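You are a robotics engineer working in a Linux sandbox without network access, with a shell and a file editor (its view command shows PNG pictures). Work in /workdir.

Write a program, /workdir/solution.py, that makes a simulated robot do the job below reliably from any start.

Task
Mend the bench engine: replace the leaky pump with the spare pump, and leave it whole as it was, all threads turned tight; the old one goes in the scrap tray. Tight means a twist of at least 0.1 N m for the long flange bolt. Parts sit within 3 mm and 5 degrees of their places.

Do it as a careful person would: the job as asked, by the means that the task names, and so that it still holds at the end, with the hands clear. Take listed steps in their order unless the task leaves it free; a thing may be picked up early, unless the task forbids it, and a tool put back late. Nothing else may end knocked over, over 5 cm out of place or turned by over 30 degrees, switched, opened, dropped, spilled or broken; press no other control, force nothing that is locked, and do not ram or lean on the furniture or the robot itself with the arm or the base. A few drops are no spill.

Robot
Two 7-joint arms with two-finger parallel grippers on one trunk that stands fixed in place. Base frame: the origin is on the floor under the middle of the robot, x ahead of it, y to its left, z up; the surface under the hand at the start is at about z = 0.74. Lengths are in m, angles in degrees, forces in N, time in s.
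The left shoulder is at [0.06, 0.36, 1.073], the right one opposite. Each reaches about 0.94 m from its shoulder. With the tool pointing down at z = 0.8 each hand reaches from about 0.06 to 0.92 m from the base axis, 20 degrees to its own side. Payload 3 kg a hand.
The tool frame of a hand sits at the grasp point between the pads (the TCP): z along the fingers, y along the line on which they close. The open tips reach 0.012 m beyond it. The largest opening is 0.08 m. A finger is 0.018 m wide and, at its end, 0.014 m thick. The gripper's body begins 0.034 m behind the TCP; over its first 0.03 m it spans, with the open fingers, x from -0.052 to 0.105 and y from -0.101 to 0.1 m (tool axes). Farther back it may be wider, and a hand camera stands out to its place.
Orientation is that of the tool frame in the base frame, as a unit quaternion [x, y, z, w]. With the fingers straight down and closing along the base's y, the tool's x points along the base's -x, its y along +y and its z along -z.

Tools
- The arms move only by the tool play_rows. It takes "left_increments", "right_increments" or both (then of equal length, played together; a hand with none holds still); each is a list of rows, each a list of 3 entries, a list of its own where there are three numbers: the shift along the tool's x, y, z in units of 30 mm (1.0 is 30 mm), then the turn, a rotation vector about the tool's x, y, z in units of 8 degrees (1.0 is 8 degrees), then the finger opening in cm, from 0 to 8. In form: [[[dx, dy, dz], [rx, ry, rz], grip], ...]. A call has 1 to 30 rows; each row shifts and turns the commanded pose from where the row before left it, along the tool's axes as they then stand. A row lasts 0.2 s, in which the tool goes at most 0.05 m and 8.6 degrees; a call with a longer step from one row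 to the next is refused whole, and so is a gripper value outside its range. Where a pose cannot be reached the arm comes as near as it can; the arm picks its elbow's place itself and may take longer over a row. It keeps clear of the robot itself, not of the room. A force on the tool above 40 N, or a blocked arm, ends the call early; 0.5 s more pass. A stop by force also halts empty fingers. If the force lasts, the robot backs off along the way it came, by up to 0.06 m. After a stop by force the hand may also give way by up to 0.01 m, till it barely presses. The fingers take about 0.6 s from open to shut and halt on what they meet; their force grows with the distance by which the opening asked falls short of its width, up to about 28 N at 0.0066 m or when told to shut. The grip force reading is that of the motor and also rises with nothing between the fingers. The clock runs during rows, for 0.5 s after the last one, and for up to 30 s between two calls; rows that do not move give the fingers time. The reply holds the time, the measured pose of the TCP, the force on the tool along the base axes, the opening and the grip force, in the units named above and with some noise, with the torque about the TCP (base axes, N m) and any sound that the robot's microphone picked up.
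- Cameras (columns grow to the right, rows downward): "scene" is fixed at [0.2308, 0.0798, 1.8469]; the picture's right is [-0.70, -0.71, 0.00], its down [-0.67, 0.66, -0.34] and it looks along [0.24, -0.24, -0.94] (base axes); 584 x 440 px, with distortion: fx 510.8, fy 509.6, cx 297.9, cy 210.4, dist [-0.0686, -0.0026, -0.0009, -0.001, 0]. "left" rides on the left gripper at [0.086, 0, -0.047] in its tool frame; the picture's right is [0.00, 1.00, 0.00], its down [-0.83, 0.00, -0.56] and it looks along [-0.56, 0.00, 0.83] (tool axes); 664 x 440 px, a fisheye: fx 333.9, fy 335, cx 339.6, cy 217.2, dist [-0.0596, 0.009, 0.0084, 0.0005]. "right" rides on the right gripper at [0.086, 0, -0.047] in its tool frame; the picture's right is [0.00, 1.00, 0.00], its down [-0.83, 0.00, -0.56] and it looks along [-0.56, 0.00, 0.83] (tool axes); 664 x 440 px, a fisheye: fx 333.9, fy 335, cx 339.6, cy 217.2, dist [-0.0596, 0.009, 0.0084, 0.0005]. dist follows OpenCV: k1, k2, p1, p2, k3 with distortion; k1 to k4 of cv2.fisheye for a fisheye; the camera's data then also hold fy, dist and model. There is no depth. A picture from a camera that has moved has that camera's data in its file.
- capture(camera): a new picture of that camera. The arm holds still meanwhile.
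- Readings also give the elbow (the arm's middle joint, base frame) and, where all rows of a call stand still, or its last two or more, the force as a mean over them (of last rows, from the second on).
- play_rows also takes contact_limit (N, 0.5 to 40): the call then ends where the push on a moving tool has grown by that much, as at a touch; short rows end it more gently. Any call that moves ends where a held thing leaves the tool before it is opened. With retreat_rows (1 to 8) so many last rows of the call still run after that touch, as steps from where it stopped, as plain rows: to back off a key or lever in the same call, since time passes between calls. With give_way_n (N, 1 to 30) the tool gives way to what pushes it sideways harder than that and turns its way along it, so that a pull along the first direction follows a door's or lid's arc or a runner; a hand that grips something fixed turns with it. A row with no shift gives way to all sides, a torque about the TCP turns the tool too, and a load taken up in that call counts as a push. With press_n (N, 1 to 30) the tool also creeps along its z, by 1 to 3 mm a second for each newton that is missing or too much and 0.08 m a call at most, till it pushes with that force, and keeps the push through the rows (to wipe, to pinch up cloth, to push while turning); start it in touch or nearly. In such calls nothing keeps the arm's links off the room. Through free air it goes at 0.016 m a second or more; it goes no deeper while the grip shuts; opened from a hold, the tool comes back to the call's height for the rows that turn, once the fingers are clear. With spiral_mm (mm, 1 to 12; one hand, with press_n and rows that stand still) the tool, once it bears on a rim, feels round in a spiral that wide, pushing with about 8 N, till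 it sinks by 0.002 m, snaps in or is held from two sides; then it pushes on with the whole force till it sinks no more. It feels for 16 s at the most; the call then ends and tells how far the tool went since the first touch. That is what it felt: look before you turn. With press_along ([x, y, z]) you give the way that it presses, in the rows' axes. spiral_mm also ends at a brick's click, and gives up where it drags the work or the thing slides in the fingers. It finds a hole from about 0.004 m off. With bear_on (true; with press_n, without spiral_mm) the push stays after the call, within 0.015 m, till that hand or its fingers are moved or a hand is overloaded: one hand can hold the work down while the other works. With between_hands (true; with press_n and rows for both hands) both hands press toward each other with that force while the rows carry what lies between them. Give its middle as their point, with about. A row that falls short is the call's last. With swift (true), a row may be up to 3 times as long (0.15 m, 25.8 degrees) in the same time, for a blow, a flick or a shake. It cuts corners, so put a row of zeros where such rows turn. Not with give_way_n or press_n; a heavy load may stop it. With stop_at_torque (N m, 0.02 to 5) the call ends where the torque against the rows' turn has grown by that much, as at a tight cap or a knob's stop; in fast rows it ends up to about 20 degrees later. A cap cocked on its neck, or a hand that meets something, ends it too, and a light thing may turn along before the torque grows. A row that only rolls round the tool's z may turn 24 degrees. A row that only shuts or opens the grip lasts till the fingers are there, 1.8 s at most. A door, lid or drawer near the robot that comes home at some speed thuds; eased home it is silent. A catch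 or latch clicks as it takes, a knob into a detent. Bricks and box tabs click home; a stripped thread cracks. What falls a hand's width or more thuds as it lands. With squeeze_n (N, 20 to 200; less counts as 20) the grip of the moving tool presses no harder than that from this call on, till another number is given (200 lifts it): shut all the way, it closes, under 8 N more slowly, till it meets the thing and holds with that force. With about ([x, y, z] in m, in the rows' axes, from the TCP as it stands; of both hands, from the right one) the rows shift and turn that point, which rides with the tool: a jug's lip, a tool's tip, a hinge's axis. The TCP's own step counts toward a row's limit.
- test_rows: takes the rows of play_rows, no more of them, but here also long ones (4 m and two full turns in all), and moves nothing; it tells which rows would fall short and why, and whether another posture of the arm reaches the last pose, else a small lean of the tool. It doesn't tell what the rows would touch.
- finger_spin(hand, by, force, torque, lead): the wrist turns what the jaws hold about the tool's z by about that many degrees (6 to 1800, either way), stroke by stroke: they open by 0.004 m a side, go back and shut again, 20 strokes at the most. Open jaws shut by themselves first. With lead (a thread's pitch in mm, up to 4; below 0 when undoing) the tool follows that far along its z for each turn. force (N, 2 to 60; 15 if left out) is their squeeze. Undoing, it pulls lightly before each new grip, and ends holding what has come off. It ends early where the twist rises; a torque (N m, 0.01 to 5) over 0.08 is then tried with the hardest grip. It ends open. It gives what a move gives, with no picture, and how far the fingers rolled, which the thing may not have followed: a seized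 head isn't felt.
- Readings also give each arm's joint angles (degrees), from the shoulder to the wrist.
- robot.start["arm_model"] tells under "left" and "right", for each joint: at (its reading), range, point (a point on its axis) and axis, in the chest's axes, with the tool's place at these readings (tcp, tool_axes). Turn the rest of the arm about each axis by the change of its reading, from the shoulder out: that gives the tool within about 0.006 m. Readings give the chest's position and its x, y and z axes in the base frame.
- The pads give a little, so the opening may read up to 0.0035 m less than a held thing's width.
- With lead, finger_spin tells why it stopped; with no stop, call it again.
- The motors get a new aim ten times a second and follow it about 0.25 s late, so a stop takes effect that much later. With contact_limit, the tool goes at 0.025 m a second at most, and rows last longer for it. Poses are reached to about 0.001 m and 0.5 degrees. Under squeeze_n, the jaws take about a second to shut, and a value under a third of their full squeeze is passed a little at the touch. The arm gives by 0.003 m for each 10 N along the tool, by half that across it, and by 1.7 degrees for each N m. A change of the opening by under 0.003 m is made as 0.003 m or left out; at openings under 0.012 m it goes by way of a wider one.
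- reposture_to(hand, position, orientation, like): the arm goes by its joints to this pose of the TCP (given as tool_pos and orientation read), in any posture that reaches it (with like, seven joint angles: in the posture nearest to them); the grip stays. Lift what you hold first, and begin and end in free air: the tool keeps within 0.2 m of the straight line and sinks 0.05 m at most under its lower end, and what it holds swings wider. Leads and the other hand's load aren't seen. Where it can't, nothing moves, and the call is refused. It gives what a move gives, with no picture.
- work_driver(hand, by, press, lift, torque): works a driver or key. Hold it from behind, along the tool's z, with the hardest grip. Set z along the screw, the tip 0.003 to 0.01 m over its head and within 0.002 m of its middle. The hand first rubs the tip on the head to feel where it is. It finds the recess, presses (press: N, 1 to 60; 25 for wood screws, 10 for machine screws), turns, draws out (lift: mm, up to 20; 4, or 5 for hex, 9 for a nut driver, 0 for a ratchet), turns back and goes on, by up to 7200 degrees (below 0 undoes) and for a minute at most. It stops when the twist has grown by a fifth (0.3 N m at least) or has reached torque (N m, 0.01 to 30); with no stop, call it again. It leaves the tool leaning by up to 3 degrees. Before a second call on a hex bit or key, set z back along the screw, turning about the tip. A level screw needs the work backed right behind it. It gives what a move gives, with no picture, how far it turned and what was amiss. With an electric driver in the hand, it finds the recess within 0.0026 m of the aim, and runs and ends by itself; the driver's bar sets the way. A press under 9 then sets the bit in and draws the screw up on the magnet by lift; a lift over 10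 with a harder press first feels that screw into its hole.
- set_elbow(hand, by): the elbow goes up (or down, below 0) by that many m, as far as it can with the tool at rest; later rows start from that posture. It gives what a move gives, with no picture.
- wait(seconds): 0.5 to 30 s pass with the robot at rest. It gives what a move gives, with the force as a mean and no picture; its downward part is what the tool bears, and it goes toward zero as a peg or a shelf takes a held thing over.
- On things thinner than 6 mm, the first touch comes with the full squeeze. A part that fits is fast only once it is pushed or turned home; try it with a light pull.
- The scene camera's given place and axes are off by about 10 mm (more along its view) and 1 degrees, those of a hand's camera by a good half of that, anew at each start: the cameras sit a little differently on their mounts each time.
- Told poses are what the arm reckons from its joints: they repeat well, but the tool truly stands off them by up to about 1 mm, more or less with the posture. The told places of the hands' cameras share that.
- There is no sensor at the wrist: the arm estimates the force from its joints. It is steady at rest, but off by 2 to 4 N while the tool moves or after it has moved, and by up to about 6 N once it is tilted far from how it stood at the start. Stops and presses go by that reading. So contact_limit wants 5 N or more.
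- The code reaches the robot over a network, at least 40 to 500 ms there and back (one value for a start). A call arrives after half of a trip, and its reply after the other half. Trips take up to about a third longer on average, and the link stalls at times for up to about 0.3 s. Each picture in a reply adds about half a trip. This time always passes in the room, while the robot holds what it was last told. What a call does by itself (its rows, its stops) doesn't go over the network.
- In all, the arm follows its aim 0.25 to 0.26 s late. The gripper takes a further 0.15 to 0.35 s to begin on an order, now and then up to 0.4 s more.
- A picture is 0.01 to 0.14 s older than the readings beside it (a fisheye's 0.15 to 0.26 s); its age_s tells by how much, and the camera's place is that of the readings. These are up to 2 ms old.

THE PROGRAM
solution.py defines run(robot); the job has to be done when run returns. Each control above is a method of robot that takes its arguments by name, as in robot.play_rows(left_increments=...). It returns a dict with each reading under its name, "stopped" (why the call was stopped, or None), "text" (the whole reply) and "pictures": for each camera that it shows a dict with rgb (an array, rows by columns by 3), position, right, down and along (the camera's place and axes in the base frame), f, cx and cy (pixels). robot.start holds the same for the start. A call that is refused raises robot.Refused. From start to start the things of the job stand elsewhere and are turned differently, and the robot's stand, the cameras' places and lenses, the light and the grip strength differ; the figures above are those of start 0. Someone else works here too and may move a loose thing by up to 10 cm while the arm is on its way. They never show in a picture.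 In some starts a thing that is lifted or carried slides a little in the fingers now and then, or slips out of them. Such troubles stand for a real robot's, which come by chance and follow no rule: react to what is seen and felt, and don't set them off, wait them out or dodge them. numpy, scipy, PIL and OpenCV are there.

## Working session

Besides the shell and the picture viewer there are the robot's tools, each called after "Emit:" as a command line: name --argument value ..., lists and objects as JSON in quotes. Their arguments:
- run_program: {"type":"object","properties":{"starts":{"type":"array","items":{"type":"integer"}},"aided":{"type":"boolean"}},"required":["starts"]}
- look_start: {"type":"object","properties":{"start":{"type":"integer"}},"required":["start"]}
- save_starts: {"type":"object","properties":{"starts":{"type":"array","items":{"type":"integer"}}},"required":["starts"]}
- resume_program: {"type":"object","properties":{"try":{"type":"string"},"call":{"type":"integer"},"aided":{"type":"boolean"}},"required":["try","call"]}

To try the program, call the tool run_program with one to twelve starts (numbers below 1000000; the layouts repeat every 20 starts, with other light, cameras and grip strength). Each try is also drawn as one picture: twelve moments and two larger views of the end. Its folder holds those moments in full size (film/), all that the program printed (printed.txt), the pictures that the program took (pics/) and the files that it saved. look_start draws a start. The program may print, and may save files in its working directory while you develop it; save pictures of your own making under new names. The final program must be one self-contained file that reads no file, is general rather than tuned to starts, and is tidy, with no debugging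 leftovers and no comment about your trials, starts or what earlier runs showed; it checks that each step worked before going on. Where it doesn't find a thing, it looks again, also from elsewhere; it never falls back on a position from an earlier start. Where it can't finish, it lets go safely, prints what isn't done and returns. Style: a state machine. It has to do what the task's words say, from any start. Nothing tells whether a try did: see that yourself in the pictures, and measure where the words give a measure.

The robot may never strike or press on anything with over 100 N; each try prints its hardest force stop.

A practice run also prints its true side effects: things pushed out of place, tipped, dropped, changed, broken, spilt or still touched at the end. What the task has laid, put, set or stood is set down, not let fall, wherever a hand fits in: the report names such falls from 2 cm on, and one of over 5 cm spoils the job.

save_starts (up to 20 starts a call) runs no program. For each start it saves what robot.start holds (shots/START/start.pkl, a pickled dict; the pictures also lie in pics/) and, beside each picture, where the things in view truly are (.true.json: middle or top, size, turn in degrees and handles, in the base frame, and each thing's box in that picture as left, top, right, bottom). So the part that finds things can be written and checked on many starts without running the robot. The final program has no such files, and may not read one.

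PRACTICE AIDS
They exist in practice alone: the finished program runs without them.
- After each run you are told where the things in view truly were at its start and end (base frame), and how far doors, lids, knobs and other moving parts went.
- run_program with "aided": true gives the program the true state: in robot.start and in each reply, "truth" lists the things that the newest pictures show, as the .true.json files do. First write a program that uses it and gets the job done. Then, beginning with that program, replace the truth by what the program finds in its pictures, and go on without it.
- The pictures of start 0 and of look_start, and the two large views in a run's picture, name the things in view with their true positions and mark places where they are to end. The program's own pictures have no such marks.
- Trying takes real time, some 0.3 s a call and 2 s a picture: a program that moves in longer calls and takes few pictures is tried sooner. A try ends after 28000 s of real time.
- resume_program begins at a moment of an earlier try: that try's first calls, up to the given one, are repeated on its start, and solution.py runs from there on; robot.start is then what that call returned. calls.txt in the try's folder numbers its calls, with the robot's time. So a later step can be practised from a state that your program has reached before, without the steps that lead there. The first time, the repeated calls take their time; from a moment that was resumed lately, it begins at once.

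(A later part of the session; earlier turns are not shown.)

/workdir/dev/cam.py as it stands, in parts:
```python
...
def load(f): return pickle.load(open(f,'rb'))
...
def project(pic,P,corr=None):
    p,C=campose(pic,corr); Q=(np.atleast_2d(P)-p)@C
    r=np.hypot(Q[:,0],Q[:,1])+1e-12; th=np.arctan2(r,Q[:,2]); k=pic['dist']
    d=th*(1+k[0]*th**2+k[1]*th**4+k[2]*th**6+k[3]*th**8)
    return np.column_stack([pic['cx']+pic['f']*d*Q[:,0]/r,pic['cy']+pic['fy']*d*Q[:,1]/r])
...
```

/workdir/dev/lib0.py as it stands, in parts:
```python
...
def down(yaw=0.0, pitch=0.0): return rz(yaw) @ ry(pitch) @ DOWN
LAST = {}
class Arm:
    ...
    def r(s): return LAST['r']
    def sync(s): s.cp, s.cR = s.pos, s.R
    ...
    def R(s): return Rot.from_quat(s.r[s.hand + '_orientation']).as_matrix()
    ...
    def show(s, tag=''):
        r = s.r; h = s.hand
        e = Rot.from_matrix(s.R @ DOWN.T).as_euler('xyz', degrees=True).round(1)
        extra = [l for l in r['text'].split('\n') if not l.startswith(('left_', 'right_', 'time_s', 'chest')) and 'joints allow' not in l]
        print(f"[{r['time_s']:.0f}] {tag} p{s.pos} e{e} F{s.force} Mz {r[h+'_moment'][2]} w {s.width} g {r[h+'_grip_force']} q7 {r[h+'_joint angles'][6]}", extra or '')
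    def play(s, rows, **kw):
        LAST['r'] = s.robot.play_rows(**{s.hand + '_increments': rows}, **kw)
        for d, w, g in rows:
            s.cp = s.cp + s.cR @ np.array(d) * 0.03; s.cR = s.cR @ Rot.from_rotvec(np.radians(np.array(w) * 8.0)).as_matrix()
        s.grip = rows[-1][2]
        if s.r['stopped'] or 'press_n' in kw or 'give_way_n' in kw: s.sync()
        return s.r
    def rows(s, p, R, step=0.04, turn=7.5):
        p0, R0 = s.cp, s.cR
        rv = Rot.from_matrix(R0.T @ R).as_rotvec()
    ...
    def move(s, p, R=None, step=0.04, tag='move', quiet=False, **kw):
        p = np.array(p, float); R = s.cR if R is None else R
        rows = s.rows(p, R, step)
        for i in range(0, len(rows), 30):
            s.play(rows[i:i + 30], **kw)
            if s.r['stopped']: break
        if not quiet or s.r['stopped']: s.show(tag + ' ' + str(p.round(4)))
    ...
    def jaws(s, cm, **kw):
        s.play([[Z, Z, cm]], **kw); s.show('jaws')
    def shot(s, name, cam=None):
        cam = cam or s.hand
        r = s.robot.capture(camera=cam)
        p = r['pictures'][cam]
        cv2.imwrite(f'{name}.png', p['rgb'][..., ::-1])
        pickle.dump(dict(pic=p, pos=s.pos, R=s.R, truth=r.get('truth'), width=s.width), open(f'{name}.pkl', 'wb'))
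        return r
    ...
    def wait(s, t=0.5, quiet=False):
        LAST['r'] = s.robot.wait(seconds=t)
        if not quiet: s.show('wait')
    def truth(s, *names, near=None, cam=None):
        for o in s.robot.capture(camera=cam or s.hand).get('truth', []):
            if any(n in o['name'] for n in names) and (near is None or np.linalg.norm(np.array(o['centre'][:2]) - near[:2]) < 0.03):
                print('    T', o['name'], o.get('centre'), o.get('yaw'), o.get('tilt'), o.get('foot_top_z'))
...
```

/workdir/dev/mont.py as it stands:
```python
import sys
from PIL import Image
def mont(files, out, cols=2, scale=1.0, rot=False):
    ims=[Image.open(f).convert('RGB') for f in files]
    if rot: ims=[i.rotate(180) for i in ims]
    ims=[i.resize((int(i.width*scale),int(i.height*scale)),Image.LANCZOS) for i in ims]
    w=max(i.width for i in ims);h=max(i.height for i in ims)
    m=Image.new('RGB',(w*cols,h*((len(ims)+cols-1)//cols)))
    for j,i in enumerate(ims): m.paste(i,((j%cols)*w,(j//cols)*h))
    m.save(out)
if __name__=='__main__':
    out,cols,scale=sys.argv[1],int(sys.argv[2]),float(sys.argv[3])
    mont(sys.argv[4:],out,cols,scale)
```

```bash
cd /workdir/runs; head -22 006*/printed.txt | cut -c1-250
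```

```text
[6] move [ 0.664 -0.11   0.995] p[ 0.6635 -0.1099  0.9951] e[-0.2 -0.  89.8] F[-0.2  1.8  0.3] Mz 0.0 w 0.023 g 0.0 q7 -64.8 
[9] touch body 90 [ 0.664 -0.11   0.982] p[ 0.6636 -0.1095  0.9847] e[ 0.2 -0.1 90. ] F[-0.3  0.2  3.8] Mz 0.11 w 0.023 g 0.1 q7 -65.0 
[10] wait p[ 0.6636 -0.1095  0.9847] e[ 0.2 -0.2 90. ] F[-0.4  0.5  3.7] Mz 0.1 w 0.023 g 0.0 q7 -65.0 
[16] move [ 0.664 -0.11   0.995] p[ 0.6638 -0.1101  0.9944] e[ 0.  -0.2 -0.2] F[ 0.3  0.9 -2.1] Mz 0.02 w 0.023 g 0.0 q7 22.7 
[18] touch cam 0 [ 0.664 -0.11   0.982] p[ 0.6639 -0.1099  0.9809] e[ 0.  -0.2 -0.1] F[1.6 2.4 0.8] Mz 0.0 w 0.023 g 0.1 q7 22.8 
[19] wait p[ 0.6639 -0.1099  0.9809] e[ 0.  -0.2 -0.1] F[1.6 2.6 1. ] Mz 0.0 w 0.023 g 0.1 q7 22.8 
[22] jaws p[ 0.664  -0.11    0.9993] e[ 0.  -0.2 -0.1] F[-0.5  0.2 -0.4] Mz 0.06 w 0.0 g 22.0 q7 22.7 
[24] touch head [ 0.664 -0.11   0.985] p[ 0.6638 -0.1101  0.9911] e[ 0.  -0.2 -0.1] F[0.7 1.8 0.5] Mz 0.03 w 0.0 g 22.2 q7 22.8 ["stopped in row 7 (right hand): the force on the tool changed by as much as was asked; the commanded pose now lies on the
[25] wait p[ 0.6638 -0.1101  0.9911] e[ 0.  -0.2 -0.1] F[0.7 1.7 0.1] Mz 0.03 w 0.0 g 21.3 q7 22.8 
[30] move [ 0.514 -0.185  0.995] p[ 0.5138 -0.1857  0.9959] e[0.  0.3 0.2] F[1.3 1.9 0. ] Mz 0.1 w 0.023 g 0.1 q7 20.5 
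[31] C [ 0.514  -0.185   0.9875] p[ 0.5145 -0.1855  0.9927] e[0.1 0.3 0.2] F[1.2 0.4 0.7] Mz -0.09 w 0.023 g 0.0 q7 20.4 ["stopped in row 3 (right hand): the force on the tool changed by as much as was asked; the commanded pose now lies on the row's 
[32] wait p[ 0.5145 -0.1855  0.9927] e[0.  0.3 0.2] F[1.1 0.8 0.7] Mz -0.09 w 0.023 g 0.0 q7 20.4 
[34]  p[ 0.5143 -0.1853  0.9927] e[ -0.3   0.2 -60.1] F[ 0.3  2.2 -0.6] Mz 0.1 w 0.023 g 0.0 q7 80.7 
[40] stroke p[ 0.5132 -0.1848  0.9931] e[ 0.3  0.2 15.6] F[1.5 0.5 0. ] Mz 0.02 w 0.023 g 0.2 q7 5.0 ['stops so far: 1, the hardest at 40 N', 'stopped in row 22 (right hand): the force on the tool passed its limit at 40 N (the readings are from after
    T long flange bolt [0.514, -0.185, 0.939] -90.0 0 [0.899, 0.978]
[48] stroke p[ 0.4988 -0.1854  0.9929] e[ -0.2   0.4 167.7] F[-1.1  0.6 -0.3] Mz 0.05 w 0.0228 g 0.1 q7 -112.3 ['stops so far: 2, the hardest at 43 N', 'stopped in row 19 (right hand): the force on the tool passed its limit at 43 N (the readings are 
[51] stroke p[ 0.499  -0.1852  0.9936] e[  0.3  -0.  -78.1] F[ 2.   0.1 -1.3] Mz -0.1 w 0.0 g 22.1 q7 -208.7 ['right hand out of reach, approached as far as the arm can: row 6 (row 6: joint 2, 7 at its end (1 is at the shoulder); short by 0.0 m and 6
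[52] stroke p[ 0.4984 -0.1848  0.9943] e[  0.3  -0.2 -77.7] F[ 0.8  0.5 -0.6] Mz 0.0 w 0.0 g 21.4 q7 -208.8 ['right hand out of reach, approached as far as the arm can: row 2 (row 2: joint 2, 7 at its end (1 is at the shoulder); short by 0.001 m and 
[53] stroke p[ 0.4979 -0.1841  0.9943] e[  0.3  -0.4 -77.7] F[-0.1  0.7 -0.5] Mz -0.08 w 0.0 g 22.1 q7 -208.7 ['right hand out of reach, approached as far as the arm can: row 2 (row 2: joint 2, 7 at its end (1 is at the shoulder); short by 0.001 m an
[54] stroke p[ 0.4968 -0.1833  0.9944] e[  0.3  -0.4 -77.7] F[ 1.1  1.  -0.6] Mz -0.14 w 0.0 g 21.9 q7 -208.5 ['right hand out of reach, approached as far as the arm can: row 2 (row 2: joint 2, 7 at its end (1 is at the shoulder); short by 0.001 m an
[56] stroke p[ 0.4962 -0.1826  0.9946] e[  0.3  -0.4 -76.9] F[ 1.1 -0.5 -1.8] Mz -0.16 w 0.0 g 21.9 q7 -208.9 ['right hand out of reach, approached as far as the arm can: row 2 (row 2: joint 2, 7 at its end (1 is at the shoulder); short by 0.001 m an
[57] stroke p[ 0.4953 -0.182   0.9945] e[  0.3  -0.4 -77.1] F[ 0.7 -0.2 -1.5] Mz -0.13 w 0.0 g 21.5 q7 -208.7 ['right hand out of reach, approached as far as the arm can: row 2 (row 2: joint 2, 7 at its end (1 is at the shoulder); short by 0.001 m an
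```

```bash
cd /workdir/dev; cat > t4.py <<'EOF'
from cam import *
np.set_printoptions(suppress=True,precision=4,linewidth=150)
c=np.load('corr0.npy')
def plane(pic,o,u,v,hu,hv,res,c):
    gu=np.arange(-hu,hu,res)+res/2; gv=np.arange(-hv,hv,res)+res/2
    V,U=np.meshgrid(gv,gu,indexing='ij')
    P=o+U.ravel()[:,None]*u+V.ravel()[:,None]*v
    uv=project(pic,P,c).astype(np.float32).reshape(*U.shape,2)
    im=cv2.remap(pic['rgb'],uv[...,0],uv[...,1],cv2.INTER_CUBIC)
    im=(255*(im/255.)**0.7).astype(np.uint8)
    for k in range(-20,21):
        col=(255,0,0) if k==0 else (0,255,255)
        q=int((hu+k*0.01)/res); 
        if 0<=q<im.shape[1]: im[::4,q]=col
        q=int((hv+k*0.01)/res)
        if 0<=q<im.shape[0]: im[q,::4]=col
    return im
s=load('../runs/004_start0/b5.pkl'); R=s['R']
a=plane(s['pic'],s['pos']+R[:,0]*0.009,R[:,1],R[:,2],0.06,0.04,0.0002,c)
s=load('../runs/003_start0/a6.pkl')
b=plane(s['pic'],np.array([0.514,-0.11-0.039,0.99]),np.array([1,0,0.]),np.array([0,0,-1.]),0.06,0.04,0.0002,c)
s=load('../runs/003_start0/a3.pkl')
d=plane(s['pic'],np.array([0.514,-0.11,0.995]),np.array([0,-1,0.]),np.array([-1,0,0.]),0.06,0.04,0.0002,c)
s=load('../runs/003_start0/a1.pkl')
e=plane(s['pic'],np.array([0.514,-0.11,1.005]),np.array([0,-1,0.]),np.array([-1,0,0.]),0.06,0.04,0.0002,c)
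cv2.imwrite('/tmp/m.png',np.vstack([np.hstack([a,b]),np.hstack([d,e])])[...,::-1])
EOF
python3 t4.py
```

```text
(no output)
```

View /tmp/m.png

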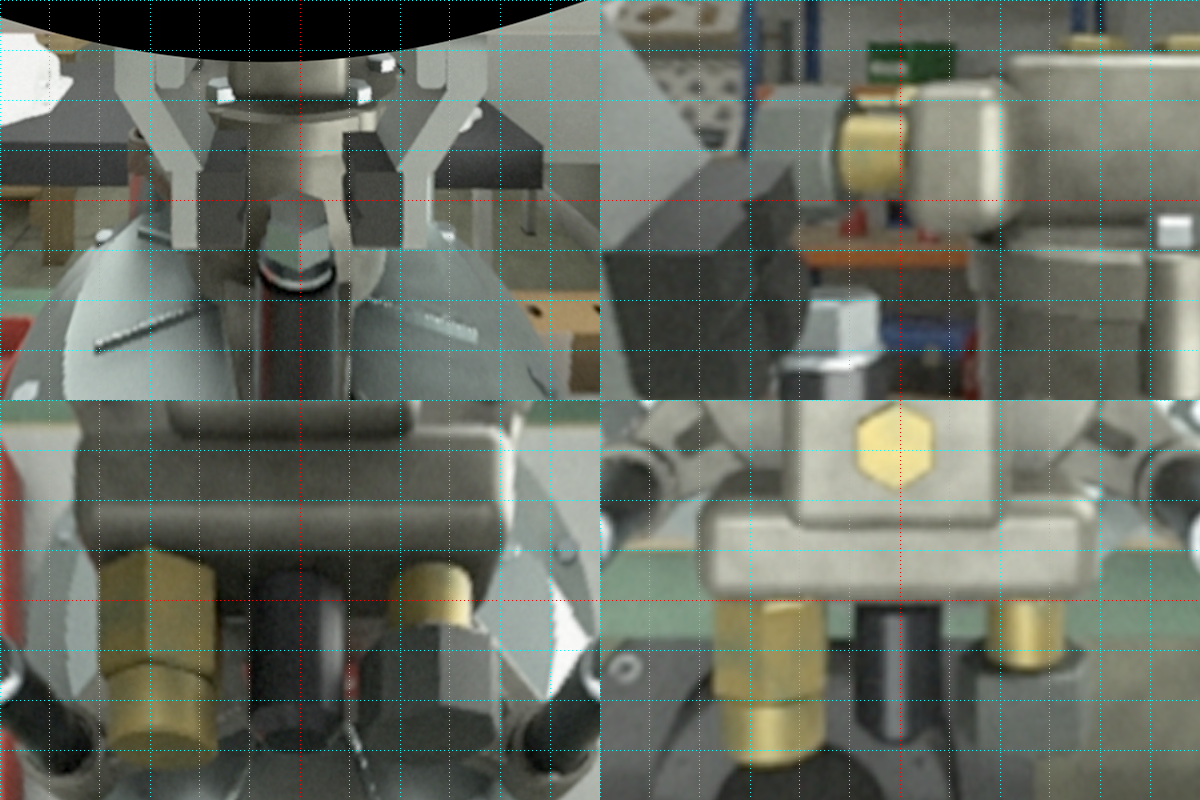

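```bash
cd /workdir/runs; python3 - <<'EOF'
from PIL import Image
import numpy as np
def g(f,box):
    a=np.array(Image.open(f).crop(box).resize((400,400),Image.BICUBIC)).astype(float)
    return Image.fromarray((255*(a/255)**0.5).astype(np.uint8))
ims=[g('003_start0/a3.png',(450,300,550,400)),g('003_start0/a1.png',(450,300,550,400)),g('003_start0/a6.png',(450,300,550,400)),g('003_start0/a9.png',(170,305,270,405))]
m=Image.new('RGB',(1600,400))
for i,a in enumerate(ims): m.paste(a,(400*i,0))
m.save('/tmp/m.png')
EOF
```

```text
(no output)
```

View /tmp/m.png

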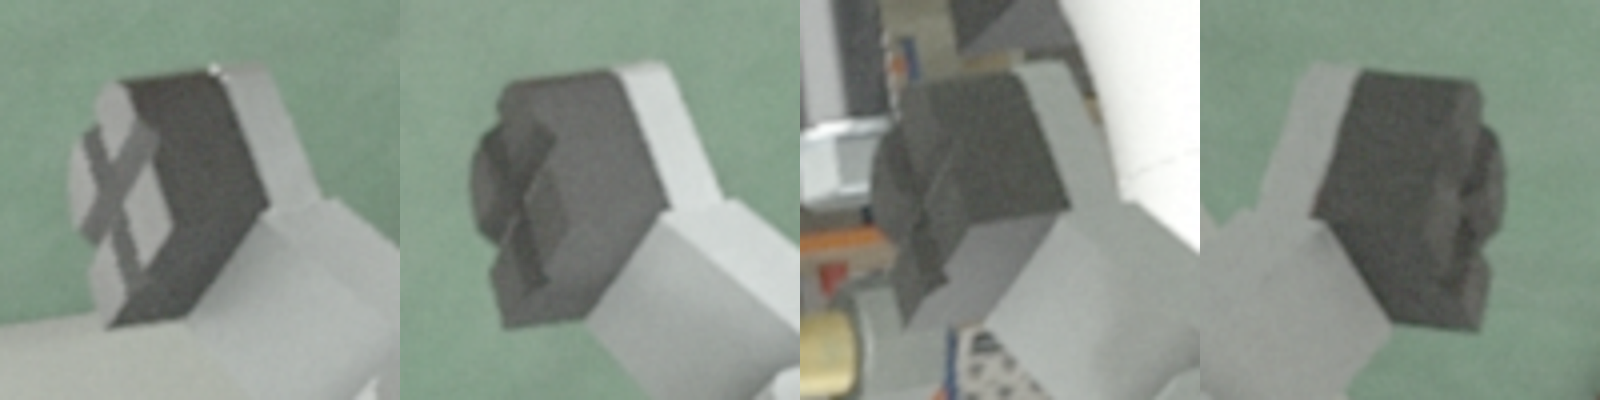

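```bash
cd /workdir/dev; cat >> lib0.py <<'EOF'
    def strokes(s, deg, dz, k=3, opening=2.15, **kw):
        one = [[Z, Z, 0]] + [[[0, 0, -dz / 3 / 0.03], [0, 0, -deg / 3 / 8], 0]] * 3 + [[Z, Z, opening]] + [[Z, [0, 0, deg / 3 / 8], opening]] * 3
        s.play(one * k, **kw)
up = lambda p, z: np.array([p[0], p[1], z])
S = np.array([0.564, -0.11, 0]); A = S + [0.1, 0, 0]; B = S + [-0.05, 0.075, 0]; C = S + [-0.05, -0.075, 0]
H = [S + [-0.084, -0.26 + 0.045 * i, 0] for i in range(3)]
EOF
cat > e5.py <<'EOF'
def run(robot):
    R = Arm(robot, 'right'); L = Arm(robot, 'left')
    L.move([0.45, 0.40, 1.2], down(), quiet=True)
    R.grip = 2.15
    for P, yaw in ((C, 60), (B, 60), (A, 120)):
        R.move(up(P, 1.06), down(yaw), quiet=True)
        R.move(up(P, 0.995), quiet=True); R.move(up(P, 0.987), step=0.002, contact_limit=6); 
        t = time.time()
        for i in range(14):
            R.strokes(60, 0.0002 if i > 4 else 0)
            if R.r['stopped']: R.show(); return
            if P is C and i in (0, 1, 6, 11, 12, 13): R.show('stroke'); R.truth('bolt', near=P)
        print('real', time.time() - t); R.show(); R.truth('bolt', near=P)
        R.move(up(P, 1.06), quiet=True)
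EOF
cat lib0.py e5.py > ../solution.py
```

```text
(no output)
```

Emit:
run_program --starts '[0]' --aided true

```text
start 0: the program ran to its end; ended at 392 s after 64 calls; force stops 0; side effects: none; picture: runs/007_start0/film.png
truly, at the start (base frame, m): spare pump middle [0.586, -0.455, 0.808], turned 171.0 degrees; spacer middle [0.514, -0.035, 0.945], turned -90.0 degrees; spacer middle [0.514, -0.185, 0.945], turned -90.0 degrees; spacer middle [0.664, -0.11, 0.945], turned -90.0 degrees; long flange bolt middle [0.514, -0.035, 0.939], turned -90.0 degrees; long flange bolt middle [0.514, -0.185, 0.939], turned -90.0 degrees; long flange bolt middle [0.664, -0.11, 0.939], turned -90.0 degrees; leaky pump middle [0.58, -0.11, 0.963], turned -90.0 degrees; swap scrap top [0.605, 0.175, 0.756], turned -90.0 degrees; scrap tray middle [0.605, 0.175, 0.767], turned -90.0 degrees; bench engine middle [0.61, -0.11, 0.846], turned -90.0 degrees
truly, at the end (base frame, m): spare pump middle [0.586, -0.455, 0.808], turned 171.0 degrees; spacer middle [0.514, -0.035, 0.945], turned -90.0 degrees; spacer middle [0.514, -0.185, 0.945], turned -90.0 degrees; spacer middle [0.664, -0.11, 0.945], turned -90.0 degrees; long flange bolt middle [0.514, -0.035, 0.946], turned -122.0 degrees; long flange bolt middle [0.514, -0.185, 0.946], turned -60.0 degrees; long flange bolt middle [0.664, -0.11, 0.939], turned -90.0 degrees; leaky pump middle [0.58, -0.11, 0.963], turned -90.0 degrees; swap scrap top [0.605, 0.175, 0.756], turned -90.0 degrees; bench engine middle [0.61, -0.11, 0.846], turned -90.0 degrees; engine board middle [0.605, -0.11, 0.766], turned -90.0 degrees; pump change leaflet middle [0.886, -0.202, 0.873], turned -91.0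 degrees; scrap tray middle [0.605, 0.175, 0.767], turned -90.0 degrees
[8] move [ 0.514 -0.185  0.987] p[ 0.5137 -0.1853  0.9872] e[ 0.  0. 60.] F[0.7 0.1 0.8] Mz -0.05 w 0.0219 g 0.1 q7 -39.3 
[16] stroke p[ 0.514  -0.1851  0.9872] e[ 0.1  0.1 59.7] F[ 0.2  1.1 -0.2] Mz 0.03 w 0.0216 g 0.0 q7 -39.1 
    T long flange bolt [0.514, -0.185, 0.939] 91.0 0 [0.9, 0.979]
[26] stroke p[ 0.5139 -0.1848  0.9872] e[ 0.2 -0.1 59.7] F[2.  0.6 0.7] Mz -0.02 w 0.0216 g 0.1 q7 -39.3 
    T long flange bolt [0.514, -0.185, 0.94] -88.0 0 [0.9, 0.98]
[69] stroke p[ 0.514  -0.1853  0.9887] e[-0.  -0.3 59.5] F[0.4 1.8 1.8] Mz -0.03 w 0.0216 g 0.0 q7 -39.3 
    T long flange bolt [0.514, -0.185, 0.944] 97.0 0 [0.904, 0.983]
[112] stroke p[ 0.5143 -0.185   0.9936] e[ 0.1 -0.1 59.7] F[-0.4  0.7  0.6] Mz -0.03 w 0.0219 g 0.0 q7 -39.4 
    T long flange bolt [0.514, -0.185, 0.946] -60.0 0 [0.906, 0.986]
[122] stroke p[ 0.5139 -0.1851  0.9941] e[-0.1  0.1 59.6] F[ 0.5  0.3 -1.6] Mz 0.02 w 0.0219 g 0.1 q7 -39.0 
    T long flange bolt [0.514, -0.185, 0.946] 121.0 0 [0.906, 0.986]
[130] stroke p[ 0.5139 -0.1848  0.9951] e[ 0.1  0.1 59.7] F[-0.2  0.8 -1.5] Mz -0.16 w 0.0219 g 0.1 q7 -39.3 
    T long flange bolt [0.514, -0.185, 0.946] -60.0 0 [0.906, 0.986]
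real 152.4213309288025
[130]  p[ 0.5139 -0.1848  0.9951] e[ 0.1  0.1 59.7] F[-0.2  0.8 -1.5] Mz -0.16 w 0.0219 g 0.1 q7 -39.3 
    T long flange bolt [0.514, -0.185, 0.946] -60.0 0 [0.906, 0.986]
[137] move [ 0.514 -0.035  0.987] p[ 0.514  -0.0352  0.9896] e[ 0.1  0.1 60.2] F[ 0.2  2.6 -0.5] Mz 0.13 w 0.0219 g 0.0 q7 -22.7 
real 140.02104711532593
[259]  p[ 0.5136 -0.035   0.998 ] e[ 0.1  0.1 59.5] F[ 2.3  1.8 -0.3] Mz -0.08 w 0.0219 g 0.1 q7 -21.9 
    T long flange bolt [0.514, -0.035, 0.946] -122.0 0 [0.906, 0.986]
[266] move [ 0.664 -0.11   0.987] p[ 0.664  -0.1102  0.9926] e[ -0.   -0.2 120. ] F[ 1.2  0.3 -0.1] Mz -0.11 w 0.0219 g 0.0 q7 -94.3 
real 60.87728571891785
[390]  p[ 0.6642 -0.1102  1.0011] e[  0.1  -0.2 119.7] F[ 0.3  1.2 -0.1] Mz -0.06 w 0.0221 g 0.1 q7 -94.0 
    T long flange bolt [0.664, -0.11, 0.939] -90.0 0 [0.899, 0.978]
```

```bash
cd /workdir/runs; head -12 007*/printed.txt | cut -c1-200; tail -3 007*/calls.txt
```

```text
[8] move [ 0.514 -0.185  0.987] p[ 0.5137 -0.1853  0.9872] e[ 0.  0. 60.] F[0.7 0.1 0.8] Mz -0.05 w 0.0219 g 0.1 q7 -39.3 
[16] stroke p[ 0.514  -0.1851  0.9872] e[ 0.1  0.1 59.7] F[ 0.2  1.1 -0.2] Mz 0.03 w 0.0216 g 0.0 q7 -39.1 
    T long flange bolt [0.514, -0.185, 0.939] 91.0 0 [0.9, 0.979]
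[26] stroke p[ 0.5139 -0.1848  0.9872] e[ 0.2 -0.1 59.7] F[2.  0.6 0.7] Mz -0.02 w 0.0216 g 0.1 q7 -39.3 
    T long flange bolt [0.514, -0.185, 0.94] -88.0 0 [0.9, 0.98]
[69] stroke p[ 0.514  -0.1853  0.9887] e[-0.  -0.3 59.5] F[0.4 1.8 1.8] Mz -0.03 w 0.0216 g 0.0 q7 -39.3 
    T long flange bolt [0.514, -0.185, 0.944] 97.0 0 [0.904, 0.983]
[112] stroke p[ 0.5143 -0.185   0.9936] e[ 0.1 -0.1 59.7] F[-0.4  0.7  0.6] Mz -0.03 w 0.0219 g 0.0 q7 -39.4 
    T long flange bolt [0.514, -0.185, 0.946] -60.0 0 [0.906, 0.986]
[122] stroke p[ 0.5139 -0.1851  0.9941] e[-0.1  0.1 59.6] F[ 0.5  0.3 -1.6] Mz 0.02 w 0.0219 g 0.1 q7 -39.0 
    T long flange bolt [0.514, -0.185, 0.946] 121.0 0 [0.906, 0.986]
[130] stroke p[ 0.5139 -0.1848  0.9951] e[ 0.1  0.1 59.7] F[-0.2  0.8 -1.5] Mz -0.16 w 0.0219 g 0.1 q7 -39.3 
62 390.1 s play_rows
63 390.4 s capture
64 391.9 s play_rows
```

```bash
cd /workdir/dev; python3 - <<'EOF'
s=open('lib0.py').read()
s=s.replace("""        if s.r['stopped'] or 'press_n' in kw or 'give_way_n' in kw: s.sync()
""","""        if s.r['stopped'] or 'press_n' in kw or 'give_way_n' in kw: s.sync()
        s.cp = s.pos + np.clip(s.cp - s.pos, -0.0006, 0.0006)
        s.cR = s.R @ Rot.from_rotvec(np.clip(Rot.from_matrix(s.R.T @ s.cR).as_rotvec(), -0.005, 0.005)).as_matrix()
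""")
s=s.replace("""and 'joints allow' not in l]""","""and 'joints allow' not in l and 'stops so far' not in l]
        extra = [l[:170] for l in extra]""")
open('lib0.py','w').write(s)
EOF
cat > e6.py <<'EOF'
def run(robot):
    R = Arm(robot, 'right'); L = Arm(robot, 'left')
    R.grip = 2.15
    R.move(up(A, 0.995), quiet=True); R.move(up(A, 0.987), step=0.002, contact_limit=6); 
    for i in range(13):
        R.strokes(60, 0)
    R.show(); R.truth('bolt', near=A)
    R.move(up(A, 1.06), quiet=True)
    R.grip = 2.8
    R.move(up(B, 1.06), down(90), quiet=True)
    R.move(up(B, 0.995), quiet=True); R.move(up(B, 0.965), step=0.002, contact_limit=6, tag='B depth'); R.shot('d0')
    R.move(up(B, 1.06), down(90), quiet=True)
    R.move(up(C, 1.06), down(90), quiet=True)
    R.move(up(C, 0.995), quiet=True); R.move(up(C, 0.966), step=0.002, contact_limit=6, tag='C depth'); R.shot('d1')
    R.jaws(0); R.wait(); R.shot('d2')
    R.move(R.cp + [0, 0, 0.015], step=0.002, contact_limit=10); R.wait(); R.truth('bolt', 'spacer', near=C); R.shot('d3')
    R.move(up(C, 1.03), step=0.01, contact_limit=10); R.truth('bolt', 'spacer', near=C); R.shot('d4')
    R.move(up(H[2], 1.03)); R.move(up(H[2], 0.875), down(90)); R.truth('bolt', 'spacer', near=H[2]); R.shot('d5')
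    R.move(up(H[2], 0.833), step=0.002, contact_limit=6); R.wait(); R.truth('bolt', 'spacer', near=H[2]); R.shot('d6')
EOF
cat lib0.py e6.py > ../solution.py
```

```text
(no output)
```

Emit:
resume_program --try "007_start0" --call 64 --aided true

```text
start 0: the program ran to its end; ended at 546 s after 44 calls; force stops 0; side effects: swap spacer1 is still touched; picture: runs/008_start0/film.png
truly, at the start (base frame, m): spare pump middle [0.586, -0.455, 0.808], turned 171.0 degrees; spacer middle [0.514, -0.035, 0.945], turned -90.0 degrees; spacer middle [0.514, -0.185, 0.945], turned -90.0 degrees; spacer middle [0.664, -0.11, 0.945], turned -90.0 degrees; long flange bolt middle [0.514, -0.035, 0.939], turned -90.0 degrees; long flange bolt middle [0.514, -0.185, 0.939], turned -90.0 degrees; long flange bolt middle [0.664, -0.11, 0.939], turned -90.0 degrees; leaky pump middle [0.58, -0.11, 0.963], turned -90.0 degrees; swap scrap top [0.605, 0.175, 0.756], turned -90.0 degrees; scrap tray middle [0.605, 0.175, 0.767], turned -90.0 degrees; bench engine middle [0.61, -0.11, 0.846], turned -90.0 degrees
truly, at the end (base frame, m): spare pump middle [0.586, -0.455, 0.808], turned 171.0 degrees; spacer middle [0.514, -0.035, 0.945], turned -90.0 degrees; spacer middle [0.48, -0.28, 0.814], turned -90.0 degrees; spacer middle [0.664, -0.11, 0.945], turned -90.0 degrees; long flange bolt middle [0.514, -0.034, 0.946], turned -121.0 degrees; long flange bolt middle [0.479, -0.28, 0.808], turned -60.0 degrees; long flange bolt middle [0.664, -0.109, 0.946], turned 129.0 degrees; leaky pump middle [0.58, -0.11, 0.963], turned -90.0 degrees; swap scrap top [0.605, 0.175, 0.756], turned -90.0 degrees; bench engine middle [0.61, -0.11,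 0.846], turned -90.0 degrees; engine board middle [0.605, -0.11, 0.766], turned -90.0 degrees; pump change leaflet middle [0.886, -0.202, 0.873], turned -91.0 degrees
[395] move [ 0.664 -0.11   0.987] p[ 0.6636 -0.1099  0.987 ] e[  0.1  -0.1 120.3] F[1.2 0.5 0. ] Mz 0.07 w 0.0221 g 0.1 q7 -94.9 
[505]  p[ 0.6642 -0.1101  0.9871] e[  0.2  -0.1 119.7] F[0.3 0.8 0.3] Mz -0.06 w 0.0214 g 0.0 q7 -94.1 
    T long flange bolt [0.664, -0.109, 0.946] 129.0 0 [0.906, 0.986]
[514] B depth [ 0.514 -0.035  0.965] p[ 0.514  -0.0349  0.9645] e[-0.3  0.  90.1] F[0.4 1.5 2. ] Mz -0.1 w 0.0283 g 0.1 q7 -51.9 
[523] C depth [ 0.514 -0.185  0.966] p[ 0.5139 -0.1849  0.9683] e[-0.2  0.  90.2] F[ 1.1 -0.8  1.7] Mz 0.05 w 0.0283 g 0.1 q7 -69.3 ["stopped in row 15 (right hand): the force on the tool changed by as much as was asked; the commanded pose now lies on the row's line, as far along as the tool got"]
[525] jaws p[ 0.5139 -0.1848  0.9683] e[-0.1  0.1 90.2] F[ 0.5 -0.6  1.2] Mz 0.06 w 0.0175 g 28.5 q7 -69.2 
[526] wait p[ 0.5139 -0.1848  0.9683] e[-0.1  0.1 90.2] F[ 0.8 -0.7  1.2] Mz 0.06 w 0.0175 g 27.8 q7 -69.2 
[529] move [ 0.5139 -0.1849  0.9833] p[ 0.5138 -0.1848  0.9828] e[-0.1  0.1 90.2] F[ 1.1  1.3 -1.3] Mz -0.05 w 0.0175 g 27.9 q7 -69.4 
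[530] wait p[ 0.5138 -0.1848  0.9826] e[-0.1  0.1 90.2] F[ 1.   1.1 -1.4] Mz -0.05 w 0.0175 g 28.0 q7 -69.4 
    T spacer [0.514, -0.185, 0.96] -90.0 0 [0.938, 0.983]
    T long flange bolt [0.514, -0.185, 0.953] -60.0 0 [0.914, 0.993]
[534] move [ 0.514 -0.185  1.03 ] p[ 0.5134 -0.1851  1.0304] e[-0.2  0.1 90.2] F[ 0.6  1.7 -1.8] Mz -0.06 w 0.0175 g 27.6 q7 -69.9 
    T spacer [0.513, -0.185, 1.007] -90.0 0 [0.985, 1.03]
    T long flange bolt [0.514, -0.185, 1.001] -60.0 0 [0.961, 1.04]
[536] move [ 0.48 -0.28  1.03] p[ 0.4796 -0.2799  1.0295] e[-0.2  0.  90.2] F[-0.4  0.  -1.7] Mz -0.07 w 0.0175 g 28.0 q7 -79.8 
[538] move [ 0.48  -0.28   0.875] p[ 0.4797 -0.2799  0.8745] e[ 0.1  0.1 90.2] F[-0.6  1.1 -1.8] Mz -0.04 w 0.0175 g 28.9 q7 -79.0 
    T spacer [0.479, -0.28, 0.853] -90.0 0 [0.83, 0.875]
    T long flange bolt [0.479, -0.28, 0.846] -60.0 0 [0.806, 0.886]
[544] move [ 0.48  -0.28   0.833] p[ 0.4798 -0.2796  0.8372] e[ 0.1  0.1 90.2] F[-0.3  1.2 -1.3] Mz -0.11 w 0.0175 g 27.9 q7 -78.6 ["stopped in row 22 (right hand): the force on the tool changed by as much as was asked; the commanded pose now lies on the row's line, as far along as the tool got"]
[545] wait p[ 0.4798 -0.2796  0.8372] e[ 0.1  0.1 90.2] F[ 0.   1.2 -1.5] Mz -0.1 w 0.0175 g 27.8 q7 -78.5 
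    T spacer [0.48, -0.28, 0.814] -90.0 0 [0.792, 0.837]
    T long flange bolt [0.479, -0.28, 0.808] -60.0 0 [0.768, 0.848]
```

```bash
cd /workdir/runs/008_start0; tail -4 calls.txt; python3 ../../dev/mont.py /tmp/m.png 2 0.9 d1.png d4.png d5.png d6.png
```

```text
105 544.1 s play_rows
106 545.4 s wait
107 545.7 s capture
108 546.2 s capture
```

View /tmp/m.png

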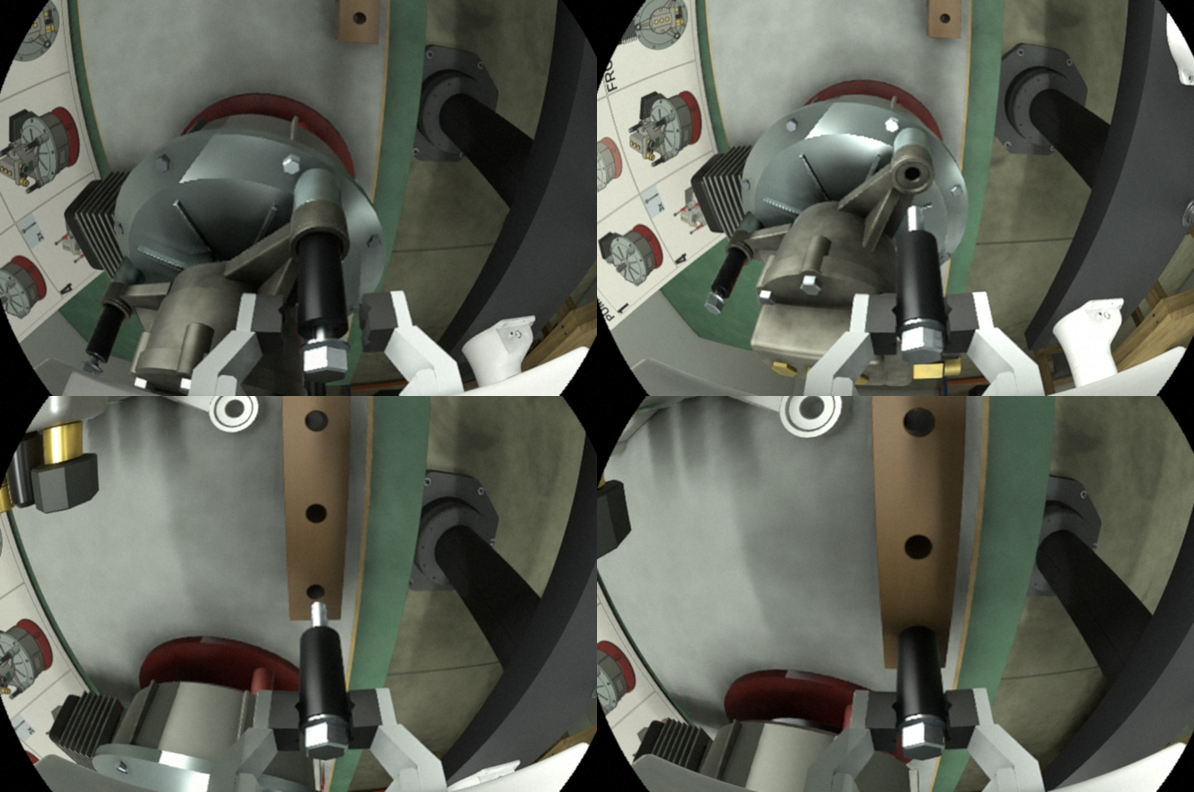

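```bash
cd /workdir/dev; sed -i 's/print(f"\[{r\[.time_s.\]:.0f}\]/print(f"[{r['"'"'time_s'"'"']:.0f}|{time.time()-T0:.0f}]/; s/^LAST = {}/LAST = {}; T0 = time.time()/' lib0.py; grep -n "T0" lib0.py | cut -c1-120
cat > e7.py <<'EOF'
def run(robot):
    R = Arm(robot, 'right'); L = Arm(robot, 'left')
    R.jaws(2.8); R.move(up(H[2], 1.05), quiet=True); R.truth('bolt', 'spacer', near=H[2])
    for P, yaw, h in ((B, 90, H[1]), (A, 90, H[0])):
        R.move(up(P, 1.05), down(yaw), quiet=True)
        R.move(up(P, 0.995), quiet=True); R.move(up(P, 0.9705), step=0.004, contact_limit=6, tag='depth')
        R.jaws(0)
        R.move(up(P, 1.0), step=0.004, contact_limit=10); R.move(up(P, 1.095), quiet=True); R.truth('bolt', 'spacer', near=P)
        R.move(up(h, 1.095), quiet=True); R.move(up(h, 0.875), down(90), quiet=True)
        R.move(up(h, 0.833), step=0.004, contact_limit=6); R.truth('bolt', 'spacer', near=h)
        R.jaws(2.8); R.move(up(h, 1.05), quiet=True); R.truth('bolt', 'spacer', near=h)
    R.move([0.5, -0.4, 1.12], down(0), quiet=True)
    L.grip = 6.0
    L.move(up(S, 1.1), down(0), quiet=True); L.shot('f0')
    L.move(up(S, 1.03), quiet=True); L.move(up(S, 1.003), step=0.004, contact_limit=6); L.wait(); L.jaws(0); L.wait(); L.shot('f1')
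    L.move(up(S, 1.02), step=0.003); L.wait(); L.truth('leaky')
    L.move(up(S, 1.06), step=0.006); L.wait(); L.truth('leaky'); L.shot('f2')
    T = np.array([0.605 - 0.016, 0.175, 0])
    L.move(up(T, 1.06), step=0.02); L.move(up(T, 0.87), step=0.02); L.wait(); L.truth('leaky'); L.shot('f3')
    L.move(up(T, 0.845), step=0.002, contact_limit=8); L.wait(); L.truth('leaky')
    L.jaws(6); L.move(up(T, 1.1), quiet=True); L.move([0.45, 0.4, 1.2], quiet=True)
    R.move([0.62, -0.11, 1.07], down(0, 15), quiet=True); R.shot('f4')
    R.move([0.58, -0.2, 0.99], down(90, -10), quiet=True); R.shot('f5')
    R.move([0.60, -0.11, 1.0], down(0, 0), quiet=True); R.shot('f6')
    R.move([0.6, -0.455, 1.0], down(0, 0))
EOF
cat lib0.py e7.py > ../solution.py
```

```text
10:LAST = {}; T0 = time.time()
33:        print(f"[{r['time_s']:.0f}|{time.time()-T0:.0f}] {tag} p{s.pos} e{e} F{s.force} Mz {r[h+'_moment'][2]} w {s.w
```

Emit:
resume_program --try "008_start0" --call 108 --aided true

```text
start 0: the program ran to its end; ended at 655 s after 65 calls; force stops 0; side effects: none; picture: runs/009_start0/film.png
truly, at the start (base frame, m): spare pump middle [0.586, -0.455, 0.808], turned 171.0 degrees; spacer middle [0.514, -0.035, 0.945], turned -90.0 degrees; spacer middle [0.514, -0.185, 0.945], turned -90.0 degrees; spacer middle [0.664, -0.11, 0.945], turned -90.0 degrees; long flange bolt middle [0.514, -0.035, 0.939], turned -90.0 degrees; long flange bolt middle [0.514, -0.185, 0.939], turned -90.0 degrees; long flange bolt middle [0.664, -0.11, 0.939], turned -90.0 degrees; leaky pump middle [0.58, -0.11, 0.963], turned -90.0 degrees; swap scrap top [0.605, 0.175, 0.756], turned -90.0 degrees; scrap tray middle [0.605, 0.175, 0.767], turned -90.0 degrees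; bench engine middle [0.61, -0.11, 0.846], turned -90.0 degrees
truly, at the end (base frame, m): spare pump middle [0.586, -0.455, 0.808], turned 171.0 degrees; spacer middle [0.479, -0.325, 0.814], turned -90.0 degrees; spacer middle [0.48, -0.28, 0.814], turned -90.0 degrees; spacer middle [0.69, 0.175, 0.794], turned -90.0 degrees; long flange bolt middle [0.479, -0.325, 0.808], turned -126.0 degrees; long flange bolt middle [0.479, -0.28, 0.808], turned -60.0 degrees; long flange bolt middle [0.481, -0.369, 0.792], turned 128.0 degrees; leaky pump middle [0.606, 0.175, 0.812], turned -90.0 degrees; bench engine middle [0.61, -0.11, 0.846], turned -90.0 degrees; pump change leaflet middle [0.886, -0.202, 0.873], turned -91.0 degrees; engine board middle [0.605, -0.11, 0.766], turned -90.0 degrees
98  0.8333] e[-0.1 -0.1 90. ] F[0.7 0.4 0.3] Mz -0.12 w 0.0154 g 27.8 q7 -93.2 
    T long flange bolt [0.481, -0.369, 0.795] 128.0 0 [0.755, 0.835]
[594|223] jaws p[ 0.4808 -0.3698  0.8333] e[-0.1 -0.1 90. ] F[0.9 0.1 0.6] Mz -0.12 w 0.0283 g 0.2 q7 -93.2 
    T long flange bolt [0.481, -0.369, 0.792] 128.0 0 [0.752, 0.831]
[607|232] move [ 0.564 -0.11   1.003] p[ 0.5634 -0.1097  1.0014] e[0. 0. 0.] F[ 0.1  0.2 -0.1] Mz 0.07 w 0.06 g 0.0 q7 48.1 
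[608|233] wait p[ 0.5634 -0.1097  1.0019] e[0. 0. 0.] F[0.2 0.2 0.2] Mz 0.09 w 0.06 g 0.1 q7 48.1 
[610|237] jaws p[ 0.5633 -0.1096  1.0018] e[0.  0.  0.1] F[-0.1  1.5  0.1] Mz 0.0 w 0.0439 g 27.8 q7 48.1 
[612|241] wait p[ 0.5633 -0.1096  1.0018] e[0.  0.  0.1] F[0.3 0.6 0.3] Mz -0.19 w 0.0439 g 28.0 q7 48.2 
[614|249] move [ 0.564 -0.11   1.02 ] p[ 0.5633 -0.1095  1.0195] e[0.  0.2 0. ] F[  0.1   0.5 -19.2] Mz 0.03 w 0.0439 g 28.0 q7 47.8 
[616|251] wait p[ 0.5634 -0.1096  1.0195] e[0.  0.2 0. ] F[  0.1   0.6 -19.3] Mz 0.04 w 0.0439 g 27.9 q7 47.8 
    T leaky pump [0.58, -0.109, 0.981] -90.0 0 [0.924, 1.037]
[618|256] move [ 0.564 -0.11   1.06 ] p[ 0.5644 -0.1097  1.0597] e[0.  0.2 0. ] F[  0.5   0.5 -19.3] Mz 0.0 w 0.0439 g 28.1 q7 47.3 
[620|258] wait p[ 0.5645 -0.1097  1.0595] e[0.  0.2 0. ] F[  0.4   0.7 -19.2] Mz 0.01 w 0.0439 g 27.7 q7 47.3 
    T leaky pump [0.581, -0.11, 1.021] -90.0 0 [0.964, 1.077]
[625|267] move [0.589 0.175 1.06 ] p[0.5891 0.1759 1.0601] e[0.  0.2 0. ] F[  0.5   0.2 -17.1] Mz 0.16 w 0.0439 g 28.1 q7 19.5 
[627|271] move [0.589 0.175 0.87 ] p[0.5894 0.1757 0.87  ] e[0.  0.1 0. ] F[ -0.2   0.3 -17.6] Mz 0.07 w 0.0439 g 27.9 q7 21.9 
[629|272] wait p[0.5892 0.1758 0.8701] e[0.  0.2 0. ] F[ -0.2   0.7 -18.4] Mz 0.08 w 0.0439 g 27.5 q7 21.9 
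    T leaky pump [0.606, 0.176, 0.831] -90.0 0 [0.775, 0.888]
[633|282] move [0.589 0.175 0.845] p[0.5895 0.1757 0.851 ] e[0.  0.1 0. ] F[  0.1   1.5 -16. ] Mz 0.27 w 0.0439 g 28.3 q7 22.3 ["stopped in row 13 (left hand): the force on the tool changed by as much as was asked; the commanded pose now lies on the row's line, as far along as the tool got"]
[634|285] wait p[0.5889 0.1751 0.8508] e[0. 0. 0.] F[  0.3   1.5 -16. ] Mz 0.19 w 0.0439 g 27.7 q7 22.4 
    T leaky pump [0.605, 0.175, 0.812] -90.0 0 [0.756, 0.868]
[636|290] jaws p[0.5895 0.1752 0.8515] e[ 0.  -0.1  0. ] F[0.6 0.4 1. ] Mz 0.11 w 0.06 g 0.1 q7 22.4 
[654|305] move [ 0.6   -0.455  1.   ] p[ 0.601  -0.455   1.0008] e[ 0.2 -0.   0.2] F[-1.5  0.4  0.8] Mz -0.05 w 0.0283 g 0.1 q7 -10.1
```

```bash
cd /workdir/runs/009_start0; head -24 printed.txt | cut -c1-130; tail -2 calls.txt; python3 ../../dev/mont.py /tmp/m.png 2 0.9 f1.png f4.png f5.png f6.png
```

```text
[548|171] jaws p[ 0.4797 -0.2797  0.8371] e[ 0.1  0.1 90.1] F[ 0.1  1.4 -1.3] Mz -0.11 w 0.0283 g 0.0 q7 -78.5 
    T spacer [0.48, -0.28, 0.814] -90.0 0 [0.792, 0.837]
    T long flange bolt [0.479, -0.28, 0.808] -60.0 0 [0.768, 0.847]
[556|177] depth [ 0.514  -0.035   0.9705] p[ 0.5146 -0.0341  0.9705] e[ 0.2  0.  90. ] F[ 0.9  1.5 -0.3] Mz -0.15 w 0.0283 g 0.1 q
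[557|178] jaws p[ 0.5146 -0.0341  0.9706] e[ 0.2  0.  90. ] F[ 0.8  1.4 -0.2] Mz -0.15 w 0.0175 g 27.7 q7 -52.0 
[560|182] move [ 0.514 -0.035  1.   ] p[ 0.5149 -0.0347  0.9999] e[ 0.2  0.  90. ] F[-0.1  1.8 -1.3] Mz -0.06 w 0.0175 g 28.2 q7 -
    T spacer [0.514, -0.036, 1.07] -90.0 1 [1.047, 1.092]
    T long flange bolt [0.514, -0.036, 1.063] -124.0 1 [1.023, 1.103]
[569|196] move [ 0.48  -0.325  0.833] p[ 0.4797 -0.3247  0.8395] e[ 0.2  0.  90. ] F[1.3 1.3 0.5] Mz 0.09 w 0.0175 g 28.5 q7 -85.8
    T spacer [0.479, -0.325, 0.815] -90.0 1 [0.792, 0.837]
    T long flange bolt [0.479, -0.325, 0.808] -125.0 0 [0.768, 0.848]
[571|199] jaws p[ 0.4797 -0.3247  0.8395] e[ 0.2  0.  90. ] F[1.6 1.5 0.5] Mz 0.09 w 0.0283 g 0.1 q7 -85.8 
    T spacer [0.479, -0.325, 0.814] -90.0 0 [0.792, 0.837]
    T long flange bolt [0.479, -0.325, 0.808] -126.0 0 [0.768, 0.847]
[579|206] depth [ 0.664  -0.11    0.9705] p[ 0.6645 -0.1106  0.9847] e[ 0.2  0.  90. ] F[0.9 0.2 0.7] Mz 0.09 w 0.0283 g 0.1 q7 -6
[581|209] jaws p[ 0.6645 -0.1106  0.9847] e[ 0.2  0.  90. ] F[ 0.9 -0.3  0.3] Mz 0.08 w 0.0154 g 28.0 q7 -65.7 
[582|212] move [ 0.664 -0.11   1.   ] p[ 0.6642 -0.1102  0.9996] e[ 0.2  0.  90. ] F[ 0.2  1.7 -0.2] Mz -0.03 w 0.0154 g 27.6 q7 -
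    T spacer [0.664, -0.11, 0.945] -90.0 0 [0.923, 0.968]
    T long flange bolt [0.663, -0.109, 1.056] 128.0 0 [1.016, 1.096]
[592|220] move [ 0.48  -0.37   0.833] p[ 0.4809 -0.3698  0.8333] e[-0.1 -0.1 90. ] F[0.7 0.4 0.3] Mz -0.12 w 0.0154 g 27.8 q7 -93.
    T long flange bolt [0.481, -0.369, 0.795] 128.0 0 [0.755, 0.835]
[594|223] jaws p[ 0.4808 -0.3698  0.8333] e[-0.1 -0.1 90. ] F[0.9 0.1 0.6] Mz -0.12 w 0.0283 g 0.2 q7 -93.2 
    T long flange bolt [0.481, -0.369, 0.792] 128.0 0 [0.752, 0.831]
[607|232] move [ 0.564 -0.11   1.003] p[ 0.5634 -0.1097  1.0014] e[0. 0. 0.] F[ 0.1  0.2 -0.1] Mz 0.07 w 0.06 g 0.0 q7 48.1 
172 651.6 s capture
173 654.4 s play_rows
```

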